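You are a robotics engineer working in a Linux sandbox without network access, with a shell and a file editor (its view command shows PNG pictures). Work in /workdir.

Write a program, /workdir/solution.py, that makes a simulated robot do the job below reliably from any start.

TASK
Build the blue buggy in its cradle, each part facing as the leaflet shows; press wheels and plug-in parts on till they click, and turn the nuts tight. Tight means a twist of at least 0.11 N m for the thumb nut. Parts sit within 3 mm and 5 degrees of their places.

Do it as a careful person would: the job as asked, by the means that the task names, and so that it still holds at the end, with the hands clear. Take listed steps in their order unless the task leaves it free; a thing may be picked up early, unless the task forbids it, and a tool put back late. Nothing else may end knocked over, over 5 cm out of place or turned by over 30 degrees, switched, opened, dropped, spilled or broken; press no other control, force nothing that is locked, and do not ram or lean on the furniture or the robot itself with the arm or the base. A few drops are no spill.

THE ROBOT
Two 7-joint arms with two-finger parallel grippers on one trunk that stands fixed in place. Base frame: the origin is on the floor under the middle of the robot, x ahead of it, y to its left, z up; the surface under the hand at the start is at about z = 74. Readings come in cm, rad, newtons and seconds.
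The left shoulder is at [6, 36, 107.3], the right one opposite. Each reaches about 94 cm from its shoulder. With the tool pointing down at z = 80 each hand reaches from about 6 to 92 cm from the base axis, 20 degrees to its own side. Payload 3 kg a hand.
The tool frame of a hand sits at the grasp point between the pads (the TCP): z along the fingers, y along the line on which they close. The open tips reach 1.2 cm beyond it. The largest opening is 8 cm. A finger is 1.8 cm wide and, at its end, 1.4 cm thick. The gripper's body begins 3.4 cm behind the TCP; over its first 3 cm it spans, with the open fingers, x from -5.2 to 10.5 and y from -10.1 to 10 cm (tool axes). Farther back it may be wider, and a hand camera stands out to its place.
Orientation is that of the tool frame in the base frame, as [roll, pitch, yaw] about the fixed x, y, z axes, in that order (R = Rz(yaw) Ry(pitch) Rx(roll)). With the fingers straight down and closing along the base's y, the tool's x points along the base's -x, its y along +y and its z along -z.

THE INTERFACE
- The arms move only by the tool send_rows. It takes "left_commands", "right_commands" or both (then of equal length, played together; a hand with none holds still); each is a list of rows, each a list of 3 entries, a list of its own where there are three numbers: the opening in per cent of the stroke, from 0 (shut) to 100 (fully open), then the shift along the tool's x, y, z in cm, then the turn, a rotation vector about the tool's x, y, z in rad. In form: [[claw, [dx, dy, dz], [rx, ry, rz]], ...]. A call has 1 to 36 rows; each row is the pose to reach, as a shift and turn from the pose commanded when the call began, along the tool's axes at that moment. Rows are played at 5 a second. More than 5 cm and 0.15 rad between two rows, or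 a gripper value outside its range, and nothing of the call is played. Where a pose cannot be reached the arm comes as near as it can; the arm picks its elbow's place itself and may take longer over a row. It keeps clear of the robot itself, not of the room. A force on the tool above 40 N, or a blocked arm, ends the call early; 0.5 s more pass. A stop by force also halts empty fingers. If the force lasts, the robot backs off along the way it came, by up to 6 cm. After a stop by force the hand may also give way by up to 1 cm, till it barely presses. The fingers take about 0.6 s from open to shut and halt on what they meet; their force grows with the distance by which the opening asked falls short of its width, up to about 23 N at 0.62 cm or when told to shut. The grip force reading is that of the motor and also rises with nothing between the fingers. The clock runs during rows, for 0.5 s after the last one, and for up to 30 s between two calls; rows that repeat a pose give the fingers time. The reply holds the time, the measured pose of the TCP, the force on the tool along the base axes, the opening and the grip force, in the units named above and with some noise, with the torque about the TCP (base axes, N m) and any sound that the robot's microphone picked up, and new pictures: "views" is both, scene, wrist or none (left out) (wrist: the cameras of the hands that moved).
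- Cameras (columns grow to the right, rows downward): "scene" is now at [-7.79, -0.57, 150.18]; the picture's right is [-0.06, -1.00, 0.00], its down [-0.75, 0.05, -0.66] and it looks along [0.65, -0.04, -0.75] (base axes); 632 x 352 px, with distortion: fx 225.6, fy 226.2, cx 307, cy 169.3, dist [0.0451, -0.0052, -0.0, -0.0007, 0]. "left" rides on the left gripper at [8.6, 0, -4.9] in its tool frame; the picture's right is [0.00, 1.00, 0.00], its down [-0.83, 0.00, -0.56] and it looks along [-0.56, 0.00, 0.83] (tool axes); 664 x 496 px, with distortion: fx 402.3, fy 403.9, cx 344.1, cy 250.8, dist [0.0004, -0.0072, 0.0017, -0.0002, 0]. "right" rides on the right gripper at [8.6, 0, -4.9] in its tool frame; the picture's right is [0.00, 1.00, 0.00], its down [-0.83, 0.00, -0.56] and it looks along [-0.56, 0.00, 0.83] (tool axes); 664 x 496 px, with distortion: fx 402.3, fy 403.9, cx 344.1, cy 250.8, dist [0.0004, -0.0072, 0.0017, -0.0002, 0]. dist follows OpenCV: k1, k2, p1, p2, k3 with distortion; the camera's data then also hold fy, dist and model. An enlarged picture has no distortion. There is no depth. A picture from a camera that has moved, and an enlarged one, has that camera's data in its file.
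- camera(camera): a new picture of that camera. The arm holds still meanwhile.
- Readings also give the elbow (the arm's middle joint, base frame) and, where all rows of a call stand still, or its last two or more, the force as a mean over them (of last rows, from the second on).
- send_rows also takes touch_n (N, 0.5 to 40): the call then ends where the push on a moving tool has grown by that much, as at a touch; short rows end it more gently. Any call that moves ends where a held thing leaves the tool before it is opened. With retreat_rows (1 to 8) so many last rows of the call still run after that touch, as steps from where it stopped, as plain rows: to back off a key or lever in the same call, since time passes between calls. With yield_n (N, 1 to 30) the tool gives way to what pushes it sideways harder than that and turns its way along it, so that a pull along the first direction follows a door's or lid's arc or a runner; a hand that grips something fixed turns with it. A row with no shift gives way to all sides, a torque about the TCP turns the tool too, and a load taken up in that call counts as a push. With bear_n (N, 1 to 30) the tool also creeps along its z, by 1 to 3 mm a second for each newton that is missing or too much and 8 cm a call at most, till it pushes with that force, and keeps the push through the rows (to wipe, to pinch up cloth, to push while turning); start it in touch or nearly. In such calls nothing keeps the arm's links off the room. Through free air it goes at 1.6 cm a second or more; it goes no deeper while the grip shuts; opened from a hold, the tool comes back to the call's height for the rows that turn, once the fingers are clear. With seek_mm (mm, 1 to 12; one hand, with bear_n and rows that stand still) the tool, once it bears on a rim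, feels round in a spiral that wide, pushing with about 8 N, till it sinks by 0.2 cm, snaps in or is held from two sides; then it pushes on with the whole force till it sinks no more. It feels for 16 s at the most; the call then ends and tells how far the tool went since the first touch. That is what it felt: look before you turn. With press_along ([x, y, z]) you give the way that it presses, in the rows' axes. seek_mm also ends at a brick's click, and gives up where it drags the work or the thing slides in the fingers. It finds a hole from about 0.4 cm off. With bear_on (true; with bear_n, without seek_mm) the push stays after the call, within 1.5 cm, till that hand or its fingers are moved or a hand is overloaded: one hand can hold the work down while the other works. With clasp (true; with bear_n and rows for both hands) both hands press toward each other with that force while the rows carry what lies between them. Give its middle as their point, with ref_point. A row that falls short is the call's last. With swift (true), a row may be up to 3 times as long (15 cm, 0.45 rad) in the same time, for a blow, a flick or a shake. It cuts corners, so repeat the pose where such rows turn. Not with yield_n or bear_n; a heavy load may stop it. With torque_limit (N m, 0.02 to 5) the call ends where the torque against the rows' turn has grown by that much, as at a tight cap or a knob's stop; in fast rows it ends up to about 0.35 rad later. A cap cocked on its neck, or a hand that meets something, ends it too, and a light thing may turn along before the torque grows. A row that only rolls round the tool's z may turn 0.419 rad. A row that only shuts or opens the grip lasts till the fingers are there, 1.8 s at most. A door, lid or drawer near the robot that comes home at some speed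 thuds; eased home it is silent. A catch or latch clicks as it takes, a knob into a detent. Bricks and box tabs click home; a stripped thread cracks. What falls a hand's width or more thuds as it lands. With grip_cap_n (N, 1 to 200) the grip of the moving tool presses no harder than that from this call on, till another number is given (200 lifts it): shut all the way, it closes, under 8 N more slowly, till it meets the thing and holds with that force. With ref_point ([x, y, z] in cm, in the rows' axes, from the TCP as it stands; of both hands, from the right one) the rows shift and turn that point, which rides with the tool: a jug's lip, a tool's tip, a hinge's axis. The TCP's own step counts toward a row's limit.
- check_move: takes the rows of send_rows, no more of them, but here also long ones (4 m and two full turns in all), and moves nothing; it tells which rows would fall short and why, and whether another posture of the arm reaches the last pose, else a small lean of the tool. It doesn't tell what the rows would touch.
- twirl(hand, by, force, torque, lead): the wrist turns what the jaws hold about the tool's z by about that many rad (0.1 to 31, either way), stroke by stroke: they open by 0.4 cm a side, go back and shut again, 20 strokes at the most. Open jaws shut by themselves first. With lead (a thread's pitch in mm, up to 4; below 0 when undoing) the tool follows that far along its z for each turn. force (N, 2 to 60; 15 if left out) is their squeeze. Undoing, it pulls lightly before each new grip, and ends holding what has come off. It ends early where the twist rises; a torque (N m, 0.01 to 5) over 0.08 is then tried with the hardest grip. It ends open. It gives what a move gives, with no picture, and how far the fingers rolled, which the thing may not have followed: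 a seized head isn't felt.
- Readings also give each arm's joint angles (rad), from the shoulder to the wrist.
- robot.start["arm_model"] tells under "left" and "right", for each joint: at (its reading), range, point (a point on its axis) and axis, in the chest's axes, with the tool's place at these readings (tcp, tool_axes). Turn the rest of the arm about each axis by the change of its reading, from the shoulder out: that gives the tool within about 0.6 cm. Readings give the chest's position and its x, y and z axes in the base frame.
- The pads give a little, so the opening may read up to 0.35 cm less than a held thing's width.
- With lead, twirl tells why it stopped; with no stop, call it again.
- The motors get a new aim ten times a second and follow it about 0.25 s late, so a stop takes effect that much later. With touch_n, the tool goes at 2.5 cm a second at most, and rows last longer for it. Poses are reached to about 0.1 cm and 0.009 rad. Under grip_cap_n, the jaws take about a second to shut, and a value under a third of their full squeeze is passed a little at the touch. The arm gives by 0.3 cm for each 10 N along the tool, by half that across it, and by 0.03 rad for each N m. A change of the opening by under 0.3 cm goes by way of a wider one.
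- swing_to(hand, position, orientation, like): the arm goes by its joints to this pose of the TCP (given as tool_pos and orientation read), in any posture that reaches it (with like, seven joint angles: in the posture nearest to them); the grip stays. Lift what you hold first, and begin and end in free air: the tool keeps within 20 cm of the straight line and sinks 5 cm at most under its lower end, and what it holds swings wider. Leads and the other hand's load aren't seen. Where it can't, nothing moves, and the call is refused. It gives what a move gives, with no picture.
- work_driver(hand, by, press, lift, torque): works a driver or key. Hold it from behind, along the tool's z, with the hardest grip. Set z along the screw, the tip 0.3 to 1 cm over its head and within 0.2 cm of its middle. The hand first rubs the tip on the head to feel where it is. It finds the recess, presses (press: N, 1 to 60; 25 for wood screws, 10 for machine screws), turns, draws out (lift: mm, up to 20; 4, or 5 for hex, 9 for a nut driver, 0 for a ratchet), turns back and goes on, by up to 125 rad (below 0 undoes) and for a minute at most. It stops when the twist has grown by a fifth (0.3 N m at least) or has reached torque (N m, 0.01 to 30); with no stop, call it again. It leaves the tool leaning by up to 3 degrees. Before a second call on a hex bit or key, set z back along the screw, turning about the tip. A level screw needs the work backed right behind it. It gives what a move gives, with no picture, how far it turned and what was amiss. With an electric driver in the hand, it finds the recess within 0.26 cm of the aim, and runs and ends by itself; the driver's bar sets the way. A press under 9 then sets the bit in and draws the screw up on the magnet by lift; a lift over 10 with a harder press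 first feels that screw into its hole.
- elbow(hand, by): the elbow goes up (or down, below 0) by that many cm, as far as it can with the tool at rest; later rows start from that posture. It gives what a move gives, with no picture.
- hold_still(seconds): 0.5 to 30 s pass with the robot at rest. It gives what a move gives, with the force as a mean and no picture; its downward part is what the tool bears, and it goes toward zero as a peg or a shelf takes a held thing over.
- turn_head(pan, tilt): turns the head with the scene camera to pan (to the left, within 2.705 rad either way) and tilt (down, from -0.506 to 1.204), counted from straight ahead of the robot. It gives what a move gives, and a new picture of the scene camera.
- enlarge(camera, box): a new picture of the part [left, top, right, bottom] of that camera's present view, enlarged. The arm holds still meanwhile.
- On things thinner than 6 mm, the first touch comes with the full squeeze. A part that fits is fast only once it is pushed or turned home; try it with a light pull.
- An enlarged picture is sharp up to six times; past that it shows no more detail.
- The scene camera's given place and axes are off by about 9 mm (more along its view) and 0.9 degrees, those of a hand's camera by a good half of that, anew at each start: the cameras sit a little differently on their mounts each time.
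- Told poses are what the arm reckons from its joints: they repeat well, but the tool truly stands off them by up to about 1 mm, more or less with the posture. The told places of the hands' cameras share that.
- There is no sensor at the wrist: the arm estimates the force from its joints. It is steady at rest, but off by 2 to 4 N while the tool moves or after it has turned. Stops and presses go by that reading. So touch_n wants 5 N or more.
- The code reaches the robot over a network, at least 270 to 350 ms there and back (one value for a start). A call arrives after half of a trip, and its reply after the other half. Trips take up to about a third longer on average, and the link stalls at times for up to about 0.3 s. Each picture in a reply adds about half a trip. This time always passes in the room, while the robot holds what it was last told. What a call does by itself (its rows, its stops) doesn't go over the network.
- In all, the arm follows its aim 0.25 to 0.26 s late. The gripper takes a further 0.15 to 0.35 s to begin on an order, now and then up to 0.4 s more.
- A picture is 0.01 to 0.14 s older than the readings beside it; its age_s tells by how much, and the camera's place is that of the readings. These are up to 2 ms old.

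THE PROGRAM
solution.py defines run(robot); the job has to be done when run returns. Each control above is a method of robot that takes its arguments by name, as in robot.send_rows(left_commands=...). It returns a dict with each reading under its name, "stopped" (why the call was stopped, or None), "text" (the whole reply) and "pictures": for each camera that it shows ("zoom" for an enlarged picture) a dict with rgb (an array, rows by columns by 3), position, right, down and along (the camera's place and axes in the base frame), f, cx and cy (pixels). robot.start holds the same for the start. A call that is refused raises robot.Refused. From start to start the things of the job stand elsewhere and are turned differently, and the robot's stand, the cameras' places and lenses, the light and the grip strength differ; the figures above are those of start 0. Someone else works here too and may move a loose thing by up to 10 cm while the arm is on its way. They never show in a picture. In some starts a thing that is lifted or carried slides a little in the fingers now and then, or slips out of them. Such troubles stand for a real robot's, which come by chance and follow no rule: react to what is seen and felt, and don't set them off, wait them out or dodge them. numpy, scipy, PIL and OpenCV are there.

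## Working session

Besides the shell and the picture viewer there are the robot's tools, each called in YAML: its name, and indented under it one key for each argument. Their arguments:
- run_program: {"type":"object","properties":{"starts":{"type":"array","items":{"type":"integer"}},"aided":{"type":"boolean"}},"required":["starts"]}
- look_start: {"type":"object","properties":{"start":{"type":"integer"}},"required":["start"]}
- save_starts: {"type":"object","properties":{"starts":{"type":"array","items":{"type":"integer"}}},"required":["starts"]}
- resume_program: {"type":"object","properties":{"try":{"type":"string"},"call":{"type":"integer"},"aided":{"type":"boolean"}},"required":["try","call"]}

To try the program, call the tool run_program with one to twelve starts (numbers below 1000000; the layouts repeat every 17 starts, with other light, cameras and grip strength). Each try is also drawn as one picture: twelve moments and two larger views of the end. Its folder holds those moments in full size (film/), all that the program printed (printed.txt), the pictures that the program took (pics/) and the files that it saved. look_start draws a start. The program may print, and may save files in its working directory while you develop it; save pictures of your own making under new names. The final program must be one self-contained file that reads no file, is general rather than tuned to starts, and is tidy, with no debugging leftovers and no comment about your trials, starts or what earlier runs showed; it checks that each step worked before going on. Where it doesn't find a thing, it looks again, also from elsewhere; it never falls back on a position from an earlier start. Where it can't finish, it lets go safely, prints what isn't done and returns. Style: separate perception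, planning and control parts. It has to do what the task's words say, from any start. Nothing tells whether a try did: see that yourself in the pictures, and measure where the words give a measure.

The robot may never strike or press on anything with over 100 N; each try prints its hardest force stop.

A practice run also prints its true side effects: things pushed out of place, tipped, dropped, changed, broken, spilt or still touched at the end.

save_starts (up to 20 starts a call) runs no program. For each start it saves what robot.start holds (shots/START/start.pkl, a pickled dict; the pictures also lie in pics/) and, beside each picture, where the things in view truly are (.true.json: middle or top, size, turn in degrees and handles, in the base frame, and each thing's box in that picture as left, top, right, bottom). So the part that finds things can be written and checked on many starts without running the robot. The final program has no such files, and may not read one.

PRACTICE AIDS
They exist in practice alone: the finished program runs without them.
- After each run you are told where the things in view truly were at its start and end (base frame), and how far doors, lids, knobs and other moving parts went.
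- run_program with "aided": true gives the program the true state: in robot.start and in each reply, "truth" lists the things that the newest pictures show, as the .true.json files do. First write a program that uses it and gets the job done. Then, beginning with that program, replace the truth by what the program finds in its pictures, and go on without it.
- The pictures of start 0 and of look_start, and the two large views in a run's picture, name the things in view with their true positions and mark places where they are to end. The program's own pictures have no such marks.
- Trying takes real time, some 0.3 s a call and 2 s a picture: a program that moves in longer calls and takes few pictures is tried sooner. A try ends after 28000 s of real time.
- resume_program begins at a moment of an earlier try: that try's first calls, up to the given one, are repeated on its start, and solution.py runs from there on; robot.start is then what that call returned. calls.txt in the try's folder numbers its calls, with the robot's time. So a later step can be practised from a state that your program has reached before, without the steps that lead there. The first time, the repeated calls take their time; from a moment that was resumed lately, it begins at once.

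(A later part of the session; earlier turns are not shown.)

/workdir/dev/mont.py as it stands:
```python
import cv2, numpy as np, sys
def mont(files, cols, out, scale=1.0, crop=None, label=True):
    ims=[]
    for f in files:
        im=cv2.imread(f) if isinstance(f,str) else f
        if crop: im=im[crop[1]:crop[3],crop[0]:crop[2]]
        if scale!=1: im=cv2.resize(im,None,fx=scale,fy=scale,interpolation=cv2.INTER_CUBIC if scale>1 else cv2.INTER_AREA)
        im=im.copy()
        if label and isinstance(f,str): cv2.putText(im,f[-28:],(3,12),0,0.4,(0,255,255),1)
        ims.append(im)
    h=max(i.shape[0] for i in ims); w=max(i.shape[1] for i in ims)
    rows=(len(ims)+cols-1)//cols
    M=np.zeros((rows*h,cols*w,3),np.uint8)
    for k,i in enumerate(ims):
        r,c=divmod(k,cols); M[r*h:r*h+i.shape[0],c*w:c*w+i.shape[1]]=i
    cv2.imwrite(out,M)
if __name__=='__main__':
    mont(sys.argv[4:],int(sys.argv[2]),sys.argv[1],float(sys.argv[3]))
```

View /workdir/runs/002_start0/film.png

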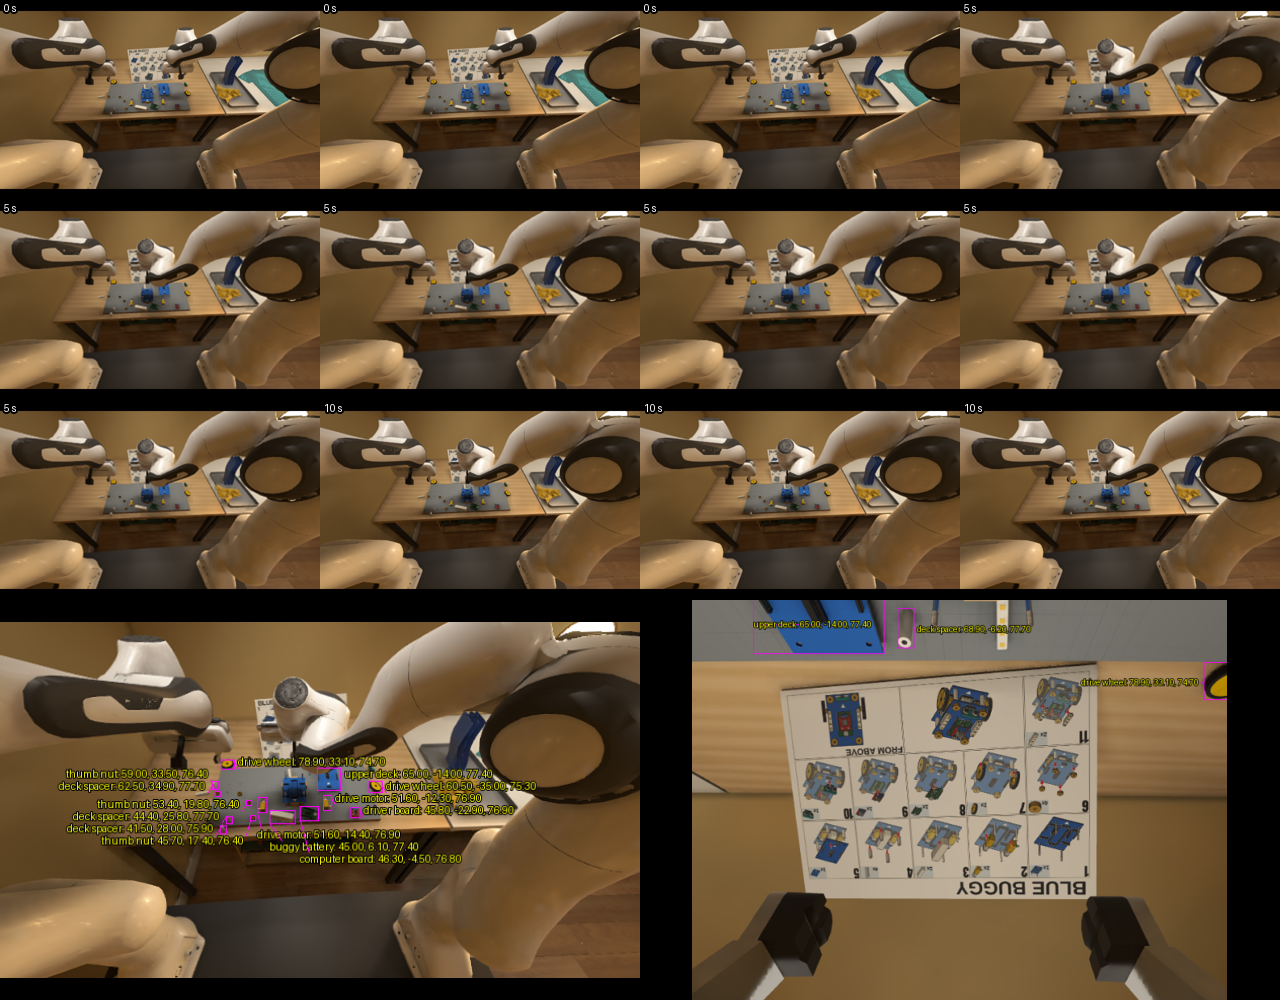

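```bash
cd /workdir && python3 - <<'E'
import cv2, json, numpy as np
d='runs/002_start0/pics/'
F=402.3*4.4
M=np.zeros((1400,1850,3),np.uint8)
cx,cy=(344.1-100)*4.4,(250.8-65)*4.4
for k in range(6,15):
    im=cv2.imread(d+f'{k:03d}_zoom.png'); j=json.load(open(d+f'{k:03d}_zoom.json'))
    s=F/j['f']
    A=np.array([[s,0,cx-s*j['cx']],[0,s,cy-s*j['cy']]])
    w=cv2.warpAffine(im,A,(1850,1400),flags=cv2.INTER_CUBIC); m=cv2.warpAffine(np.ones(im.shape[:2],np.uint8),A,(1850,1400))
    m=cv2.erode(m,np.ones((7,7)))
    M[m>0]=w[m>0]
print(j)
cv2.imwrite('dev/leaflet.png',M[::-1,::-1])
E
```

```text
{'position': [46.1, 0.07, 104.25], 'right': [0.0045, 1.0, -0.0005], 'down': [0.3654, -0.0012, 0.9308], 'along': [0.9308, -0.0044, -0.3654], 'f': 1332.1, 'cx': -218.2, 'cy': -160.0, 'age_s': 0.044}
```

View /workdir/dev/leaflet.png

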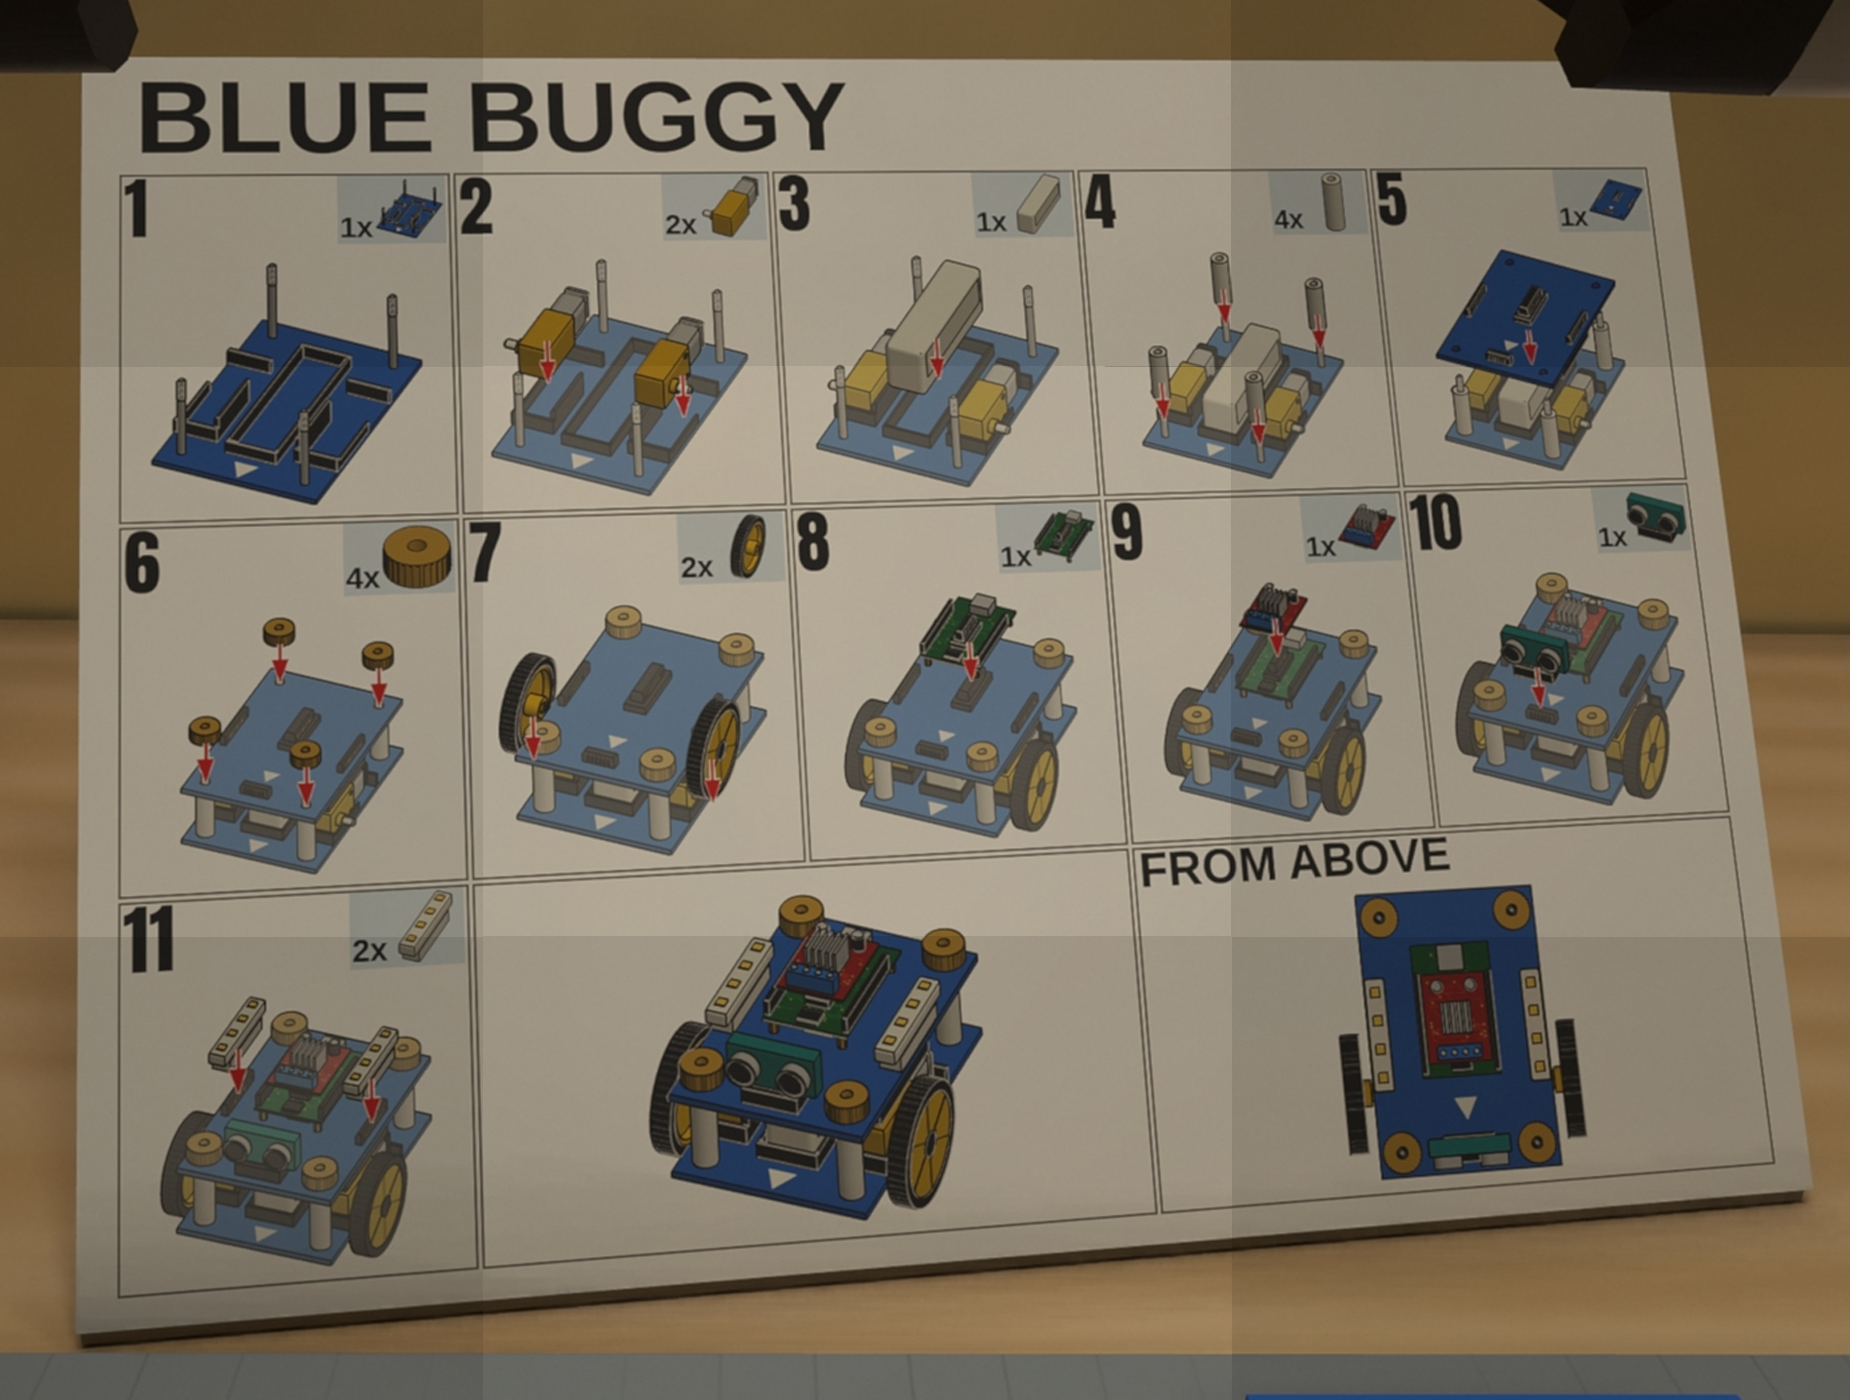

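```bash
cd /workdir
cat > dev/base.py <<'E'
import numpy as np, pickle, time
from scipy.spatial.transform import Rotation as Rot
def unit(v): v=np.asarray(v,float); return v/np.linalg.norm(v)
def pose(R=None,p=(0,0,0)):
    T=np.eye(4)
    if R is not None: T[:3,:3]=R
    T[:3,3]=p; return T
def inv(T): return pose(T[:3,:3].T,-T[:3,:3].T@T[:3,3])
def tool(r,h): return pose(Rot.from_euler('xyz',r[h+'_orientation']).as_matrix(),r[h+'_tool_pos'])
def campose(p): return pose(np.c_[p['right'],p['down'],p['along']],p['position'])
def look_pose(target,az,el,dist):
    "camera looks along heading az, down by el; picture's down points forward/up"
    f=np.array([np.cos(az),np.sin(az),0]); z=np.array([0,0,1.])
    a=f*np.cos(el)-z*np.sin(el); d=f*np.sin(el)+z*np.cos(el)
    return pose(np.c_[np.cross(d,a),d,a],np.asarray(target,float)-a*dist)
class Rig:
    def __init__(s,robot):
        s.robot=robot; s.r=robot.start; s.shots=[]
        c,sn=0.8262,0.5635
        s.mount=pose(np.c_[[0,1,0],[-c,0,-sn],[-sn,0,c]],[8.61,0,-4.9]); s.claw={'left':100,'right':100}
    def swing(s,h,T):
        try:
            s.r=s.robot.swing_to(hand=h,position=[float(x) for x in T[:3,3]],orientation=[float(x) for x in Rot.from_matrix(T[:3,:3]).as_euler('xyz')])
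            if s.r['stopped']: print('STOP',s.r['stopped'])
            return True
        except s.robot.Refused as e:
            print('refused',h,T[:3,3].round(1),e); return False
    def rows(s,h,T,v=4,w=0.14):
        D=inv(tool(s.r,h))@T; rv=Rot.from_matrix(D[:3,:3]).as_rotvec()
        n=int(max(1,np.ceil(np.linalg.norm(D[:3,3])/v),np.ceil(np.linalg.norm(rv)/w)))
        return [[s.claw[h],list(D[:3,3]*k/n),list(rv*k/n)] for k in range(1,n+1)]
    def move(s,h,T,v=4,hold=0,**kw):
        rows=s.rows(h,T,v); rows+=rows[-1:]*hold
        s.r=s.robot.send_rows(**{h+'_commands':rows},**kw)
        if s.r['stopped']: print('STOP',s.r['stopped'])
        return s.r
    def grip(s,h,cm,n=2,**kw):
        s.claw[h]=cm/8*100
        s.r=s.robot.send_rows(**{h+'_commands':[[s.claw[h],[0,0,0],[0,0,0]]]*n},**kw); return s.r
    def look(s,h,target,az,el,dist): return s.swing(h,look_pose(target,np.radians(az),np.radians(el),dist)@inv(s.mount))
    def snap(s,h,tag,target=None,rad=None):
        if target is None:
            r=s.robot.camera(camera=h); p=r['pictures'][h]
        else:
            C=tool(s.r,h)@s.mount; q=inv(C)@np.r_[target,1]
            u,v=344+402*q[0]/q[2],250+402*q[1]/q[2]; b=max(402*rad/q[2],42); a=b*664/496
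            r=s.robot.enlarge(camera=h,box=[int(max(0,u-a)),int(max(0,v-b)),int(min(664,u+a)),int(min(496,v+b))]); p=r['pictures']['zoom']
        p=dict(p); p.update(hand=h,tag=tag,tool=tool(s.r,h),q=s.r[h+'_joint angles'],gap=s.r[h+'_finger_gap'],read={k:v for k,v in s.r.items() if k not in('pictures','text')})
        s.shots.append(p); return p
    def save(s,name='shots.pkl'): pickle.dump(s.shots,open(name,'wb'))
E
cat > solution.py <<'E'
import sys; sys.path.insert(0,'/workdir/dev')
from base import *
def run(robot):
    g=Rig(robot); t0=time.time()
    ch=[59,0.5,79]
    down=Rot.from_euler('xyz',[np.pi,0,np.pi]).as_matrix()
    for h,sg in (('right',1),('left',-1)):
        for az,el,d in ((0,90,27),(0,56,27),(60,56,27),(-45,56,27),(110,56,27),(90,30,30),(20,30,28),(150,70,27)):
            if g.look(h,ch,az*sg,el,d):
                t1=time.time(); g.snap(h,'cal'); t2=time.time(); g.snap(h,'chassis',ch,8.5); print(h,az,el,round(t1-t0,1),round(t2-t1,1),round(time.time()-t2,1),g.r['clock'],g.r[h+'_joint angles'])
        parts={'right':[('motor',[51.6,-12.3,76.9],3.8),('deck',[65,-14,77.8],8),('computer',[46.3,-4.5,76.8],4),('driver',[45.8,-22.9,76.9],3),('sensor',[71.5,-36.5,75.2],3.5),('wheel',[60.5,-35,75.3],3.5)],
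               'left':[('battery',[45,6.1,77.4],5.2),('nut',[53.4,19.8,76.4],1.5),('spacer',[44.4,25.8,77.7],2.4),('strip',[62.5,39.5,74.6],3.6)]}[h]
        for n,c,rad in parts:
            for az,el,d in ((0,90,22),(10,30,26),(90,30,26),(-70,40,24),(150,56,24)):
                if n in('nut','spacer','wheel') and az not in(0,10,-70): continue
                if g.look(h,c,az*sg,el,d): g.snap(h,n,c,rad)
        g.swing(h,pose(down,[42,-38*sg,105]))
    g.save(); print(time.time()-t0)
E
```

```text
(no output)
```

run_program:
  starts: [0]
  aided: true

```text
start 0: the program ran to its end; ended at 277 s after 137 calls; force stops 0; side effects: none; picture: runs/003_start0/film.png
truly, at the start (base frame, cm): drive motor middle [51.6, 14.4, 76.9], turned 5.0 degrees; drive motor middle [51.6, -12.3, 76.9], turned 175.0 degrees; buggy battery middle [45.0, 6.1, 77.4], turned 163.0 degrees; deck spacer middle [62.5, 34.9, 77.7], turned 143.0 degrees; deck spacer middle [68.9, -6.2, 77.7], turned 107.0 degrees; deck spacer middle [41.5, 28.0, 75.9], turned 170.0 degrees; deck spacer middle [44.4, 25.8, 77.7], turned -173.0 degrees; upper deck middle [65.0, -14.0, 77.4], turned -90.0 degrees; drive wheel middle [78.9, 33.1, 74.7], turned 90.0 degrees; drive wheel middle [60.5, -35.0, 75.3], turned -146.0 degrees; thumb nut middle [53.4, 19.8, 76.4], turned 65.0 degrees; thumb nut middle [59.0, 33.5, 76.4], turned 174.0 degrees; thumb nut middle [58.1, 24.1, 76.4], turned -110.0 degrees; thumb nut middle [45.7, 17.4, 76.4], turned -11.0 degrees; computer board middle [46.3, -4.5, 76.8], turned 160.0 degrees; driver board middle [45.8, -22.9, 76.9], turned 83.0 degrees
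truly, at the end (base frame, cm): drive motor middle [51.6, 14.4, 76.9], turned 5.0 degrees; drive motor middle [51.6, -12.3, 76.9], turned 175.0 degrees; buggy battery middle [45.0, 6.1, 77.4], turned 163.0 degrees; deck spacer middle [62.5, 34.9, 77.7], turned 143.0 degrees; deck spacer middle [68.9, -6.2, 77.7], turned 107.0 degrees; deck spacer middle [44.4, 25.8, 77.7], turned -173.0 degrees; upper deck middle [65.0, -14.0, 77.4], turned -90.0 degrees; drive wheel middle [78.9, 33.1, 74.7], turned 90.0 degrees; drive wheel middle [60.5, -35.0, 75.3], turned -146.0 degrees; thumb nut middle [53.4, 19.8, 76.4], turned 65.0 degrees; thumb nut middle [59.0, 33.5, 76.4], turned 174.0 degrees; thumb nut middle [58.1, 24.1, 76.4], turned -110.0 degrees; thumb nut middle [45.7, 17.4, 76.4], turned -11.0 degrees; computer board middle [46.3, -4.5, 76.8], turned 160.0 degrees; driver board middle [45.8, -22.9, 76.9], turned 83.0 degrees; range finder middle [71.9, -36.2, 75.4], turned 19.0 degrees
right 0 90 2.4 0.9 0.9 3.5 [0.414, 1.014, 0.147, 0.738, 0.173, 1.915, 0.539]
right 0 56 6.1 1.6 0.9 7.6 [0.77, 0.251, -0.112, 2.03, 0.045, 0.864, 0.63]
right 60 56 10.2 1.0 1.0 10.9 [0.103, 0.264, 0.471, 2.046, -0.157, 0.871, -0.387]
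right -45 56 14.4 1.3 1.0 15.2 [1.201, 0.428, -0.55, 1.843, 0.274, 0.946, 1.316]
right 110 56 20.0 1.2 1.0 20.8 [0.239, 0.374, 0.291, 1.862, -0.14, 0.929, -1.325]
right 90 30 23.7 1.2 1.0 23.8 [-0.429, 0.283, 0.733, 2.231, 0.429, 0.614, -1.641]
right 20 30 28.2 1.3 1.0 27.6 [-0.915, -0.552, 1.787, 2.517, 1.22, 0.284, -0.489]
right 150 70 33.1 1.1 0.8 32.0 [0.356, 0.38, 0.288, 1.854, -0.443, 0.864, -1.717]
refused right [ 75.9 -36.5  88.3] it found no way there; nothing moved
left 0 90 148.9 0.9 1.0 171.5 [0.389, 0.974, 0.162, 0.81, 0.159, 1.888, 0.527]
left 0 56 152.7 1.1 1.0 175.5 [0.719, 0.236, -0.072, 2.051, 0.028, 0.86, 0.628]
left 60 56 156.4 0.9 0.8 178.9 [0.093, 0.25, 0.466, 2.066, -0.15, 0.862, -0.405]
left -45 56 160.4 0.9 0.9 183.2 [1.185, 0.405, -0.541, 1.871, 0.262, 0.935, 1.309]
left 110 56 164.7 1.2 1.0 188.6 [-0.187, 0.456, 0.749, 1.874, -0.382, 0.96, -1.189]
left 90 30 168.2 1.5 1.0 191.5 [-0.777, 0.408, 1.063, 2.255, 0.147, 0.571, -1.457]
left 20 30 172.6 1.0 0.9 195.1 [-0.904, -0.541, 1.77, 2.534, 1.232, 0.278, -0.513]
left 150 70 177.3 1.4 1.1 199.5 [0.349, 0.363, 0.278, 1.878, -0.433, 0.848, -1.737]
STOP stopped (left hand): the arm was blocked; the commanded pose is now the measured one
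255.04672265052795
```

```bash
cd /workdir && cat > dev/show.py <<'E'
import sys,pickle,cv2,numpy as np
sys.path.insert(0,'/workdir/dev')
from mont import mont
def show(S,idx,out='/workdir/dev/v.png',cols=3,scale=1.0,flip=True,gamma=1.0):
    ims=[]
    for i in idx:
        im=S[i]['rgb'][:,:,::-1]
        if flip: im=im[::-1,::-1]
        im=np.ascontiguousarray((255*(im/255.)**gamma).astype(np.uint8))
        cv2.putText(im,f"{i} {S[i].get('tag','')}",(4,18),0,0.6,(0,255,255),1); ims.append(im)
    mont(ims,cols,out,scale)
E
python3 - <<'E'
import sys; sys.path.insert(0,'dev')
from show import *
S=pickle.load(open('runs/003_start0/shots.pkl','rb'))
print([(i,s['tag']) for i,s in enumerate(S) if s['tag']!='cal'])
show(S,[1,3,11,13],cols=2,gamma=0.7)
show(S,[i for i,s in enumerate(S) if s['tag'] in('computer','driver','sensor')][:14],'dev/v2.png',cols=5,scale=0.58,gamma=0.75)
E
```

```text
[(1, 'chassis'), (3, 'chassis'), (5, 'chassis'), (7, 'chassis'), (9, 'chassis'), (11, 'chassis'), (13, 'chassis'), (15, 'chassis'), (16, 'motor'), (17, 'motor'), (18, 'motor'), (19, 'motor'), (20, 'motor'), (21, 'deck'), (22, 'deck'), (23, 'deck'), (24, 'deck'), (25, 'deck'), (26, 'computer'), (27, 'computer'), (28, 'computer'), (29, 'computer'), (30, 'computer'), (31, 'driver'), (32, 'driver'), (33, 'driver'), (34, 'driver'), (35, 'driver'), (36, 'sensor'), (37, 'sensor'), (38, 'sensor'), (39, 'sensor'), (40, 'wheel'), (41, 'wheel'), (42, 'wheel'), (44, 'chassis'), (46, 'chassis'), (48, 'chassis'), (50, 'chassis'), (52, 'chassis'), (54, 'chassis'), (56, 'chassis'), (58, 'chassis'), (59, 'battery'), (60, 'battery'), (61, 'battery'), (62, 'battery'), (63, 'battery'), (64, 'nut'), (65, 'nut'), (66, 'nut'), (67, 'spacer'), (68, 'spacer'), (69, 'spacer'), (70, 'strip'), (71, 'strip'), (72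, 'strip'), (73, 'strip'), (74, 'strip')]
```

View /workdir/dev/v.png

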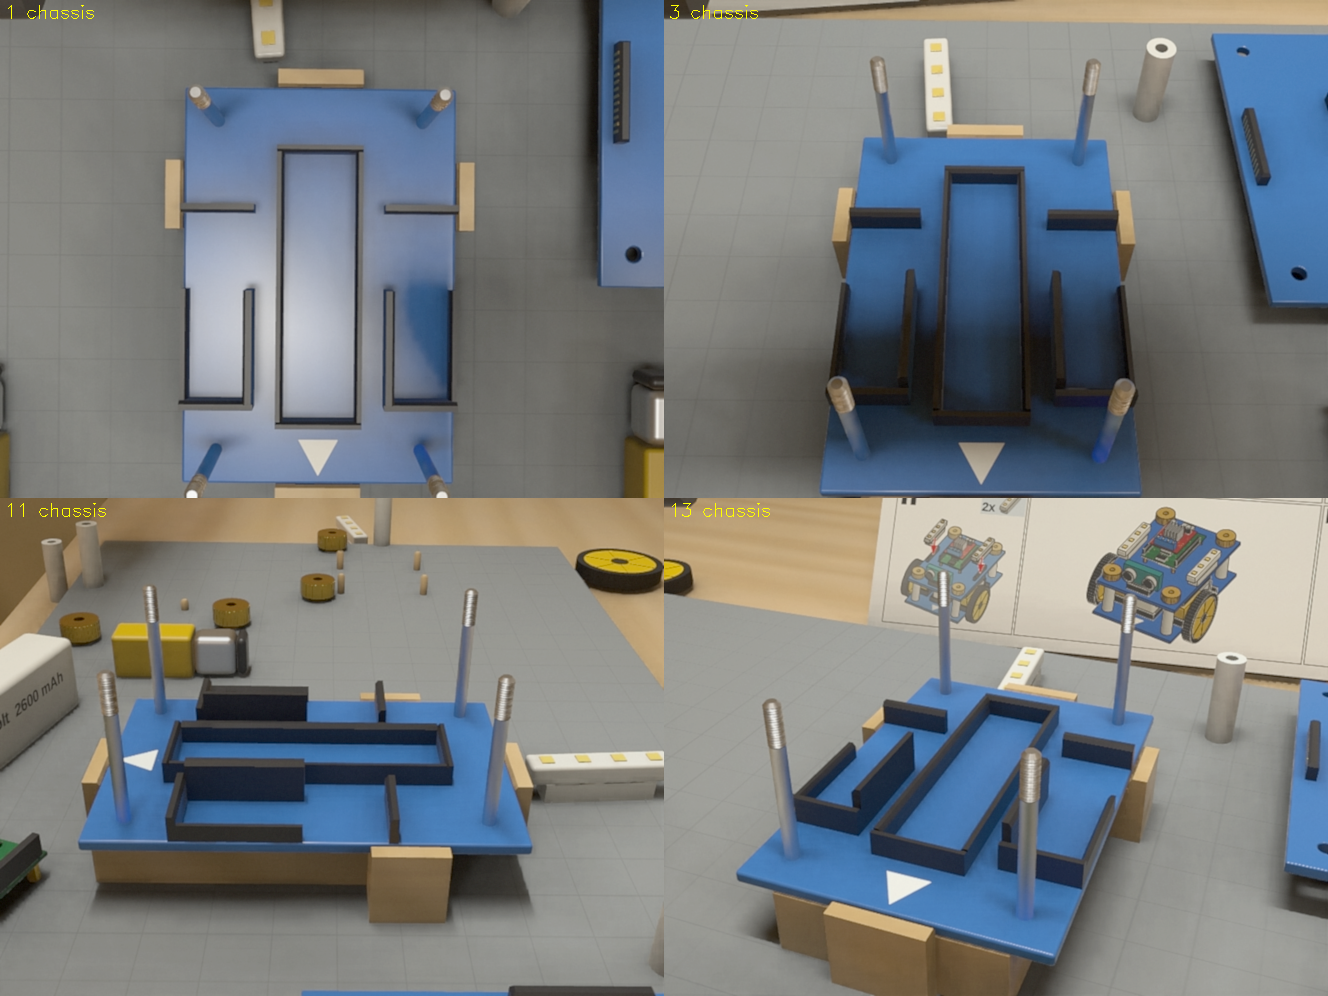

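View /workdir/dev/v2.png

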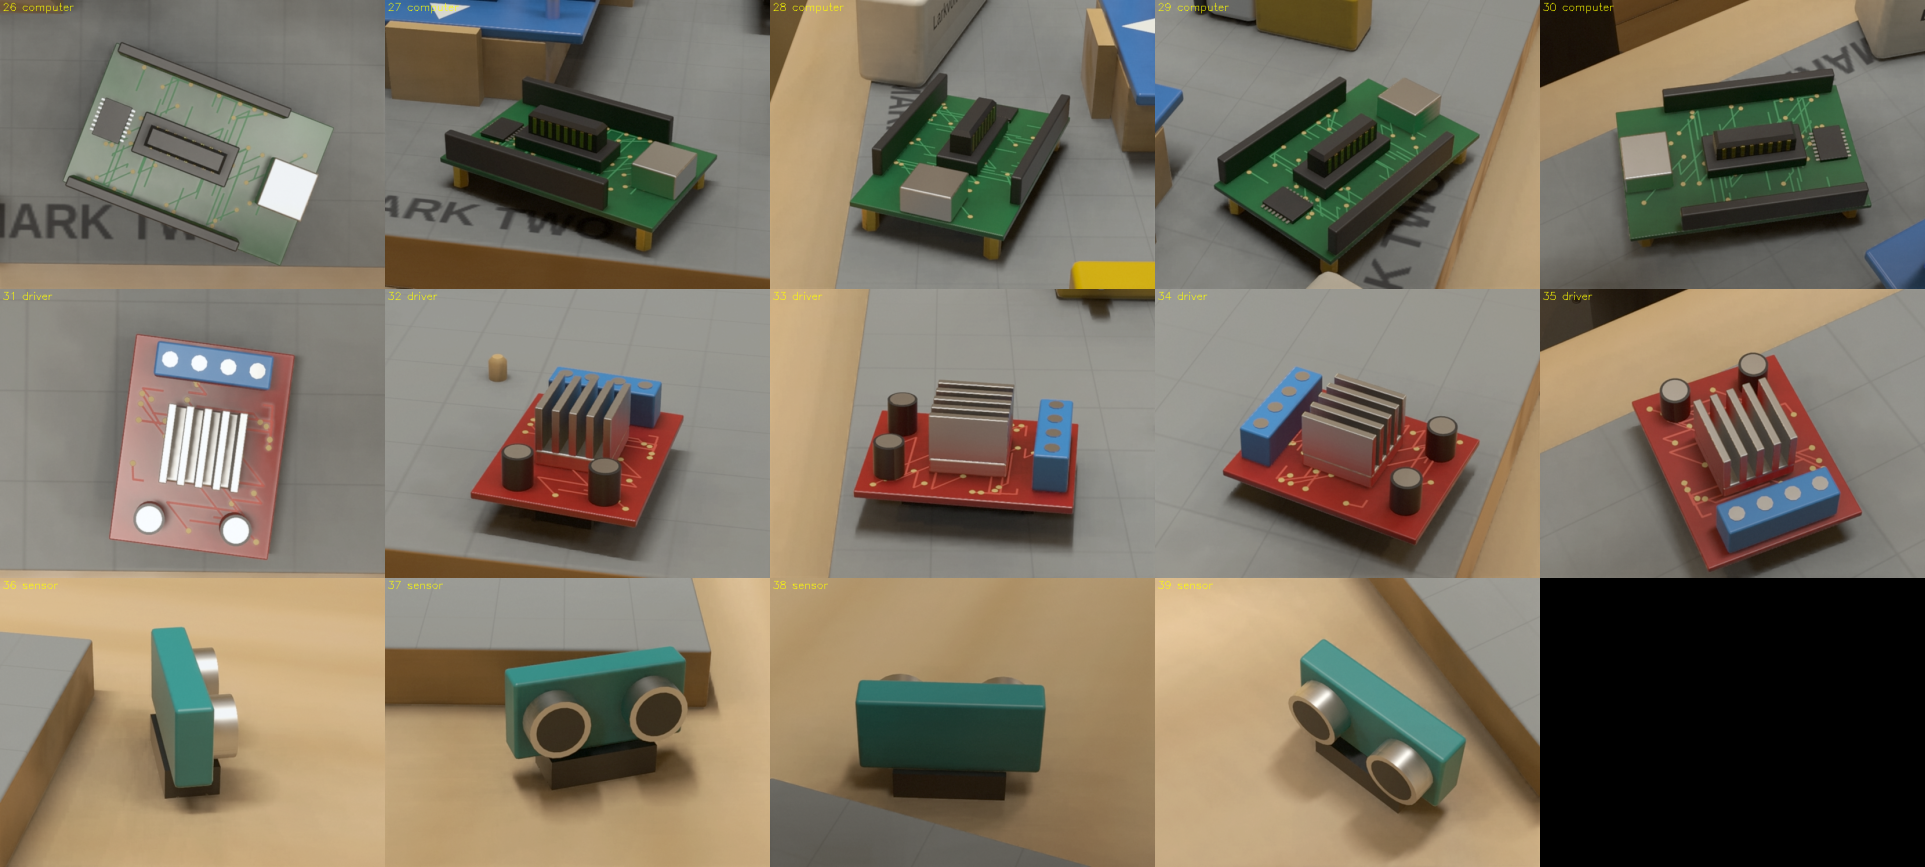

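```bash
cd /workdir && python3 - <<'E'
import sys; sys.path.insert(0,'dev')
from show import *
S=pickle.load(open('runs/003_start0/shots.pkl','rb'))
show(S,[16,17,18,19,21,22,23,24,40,41,60,61,65,66,68,69,70,71,72,2],'dev/v2.png',cols=5,scale=0.58,gamma=0.75)
E
```

```text
(no output)
```

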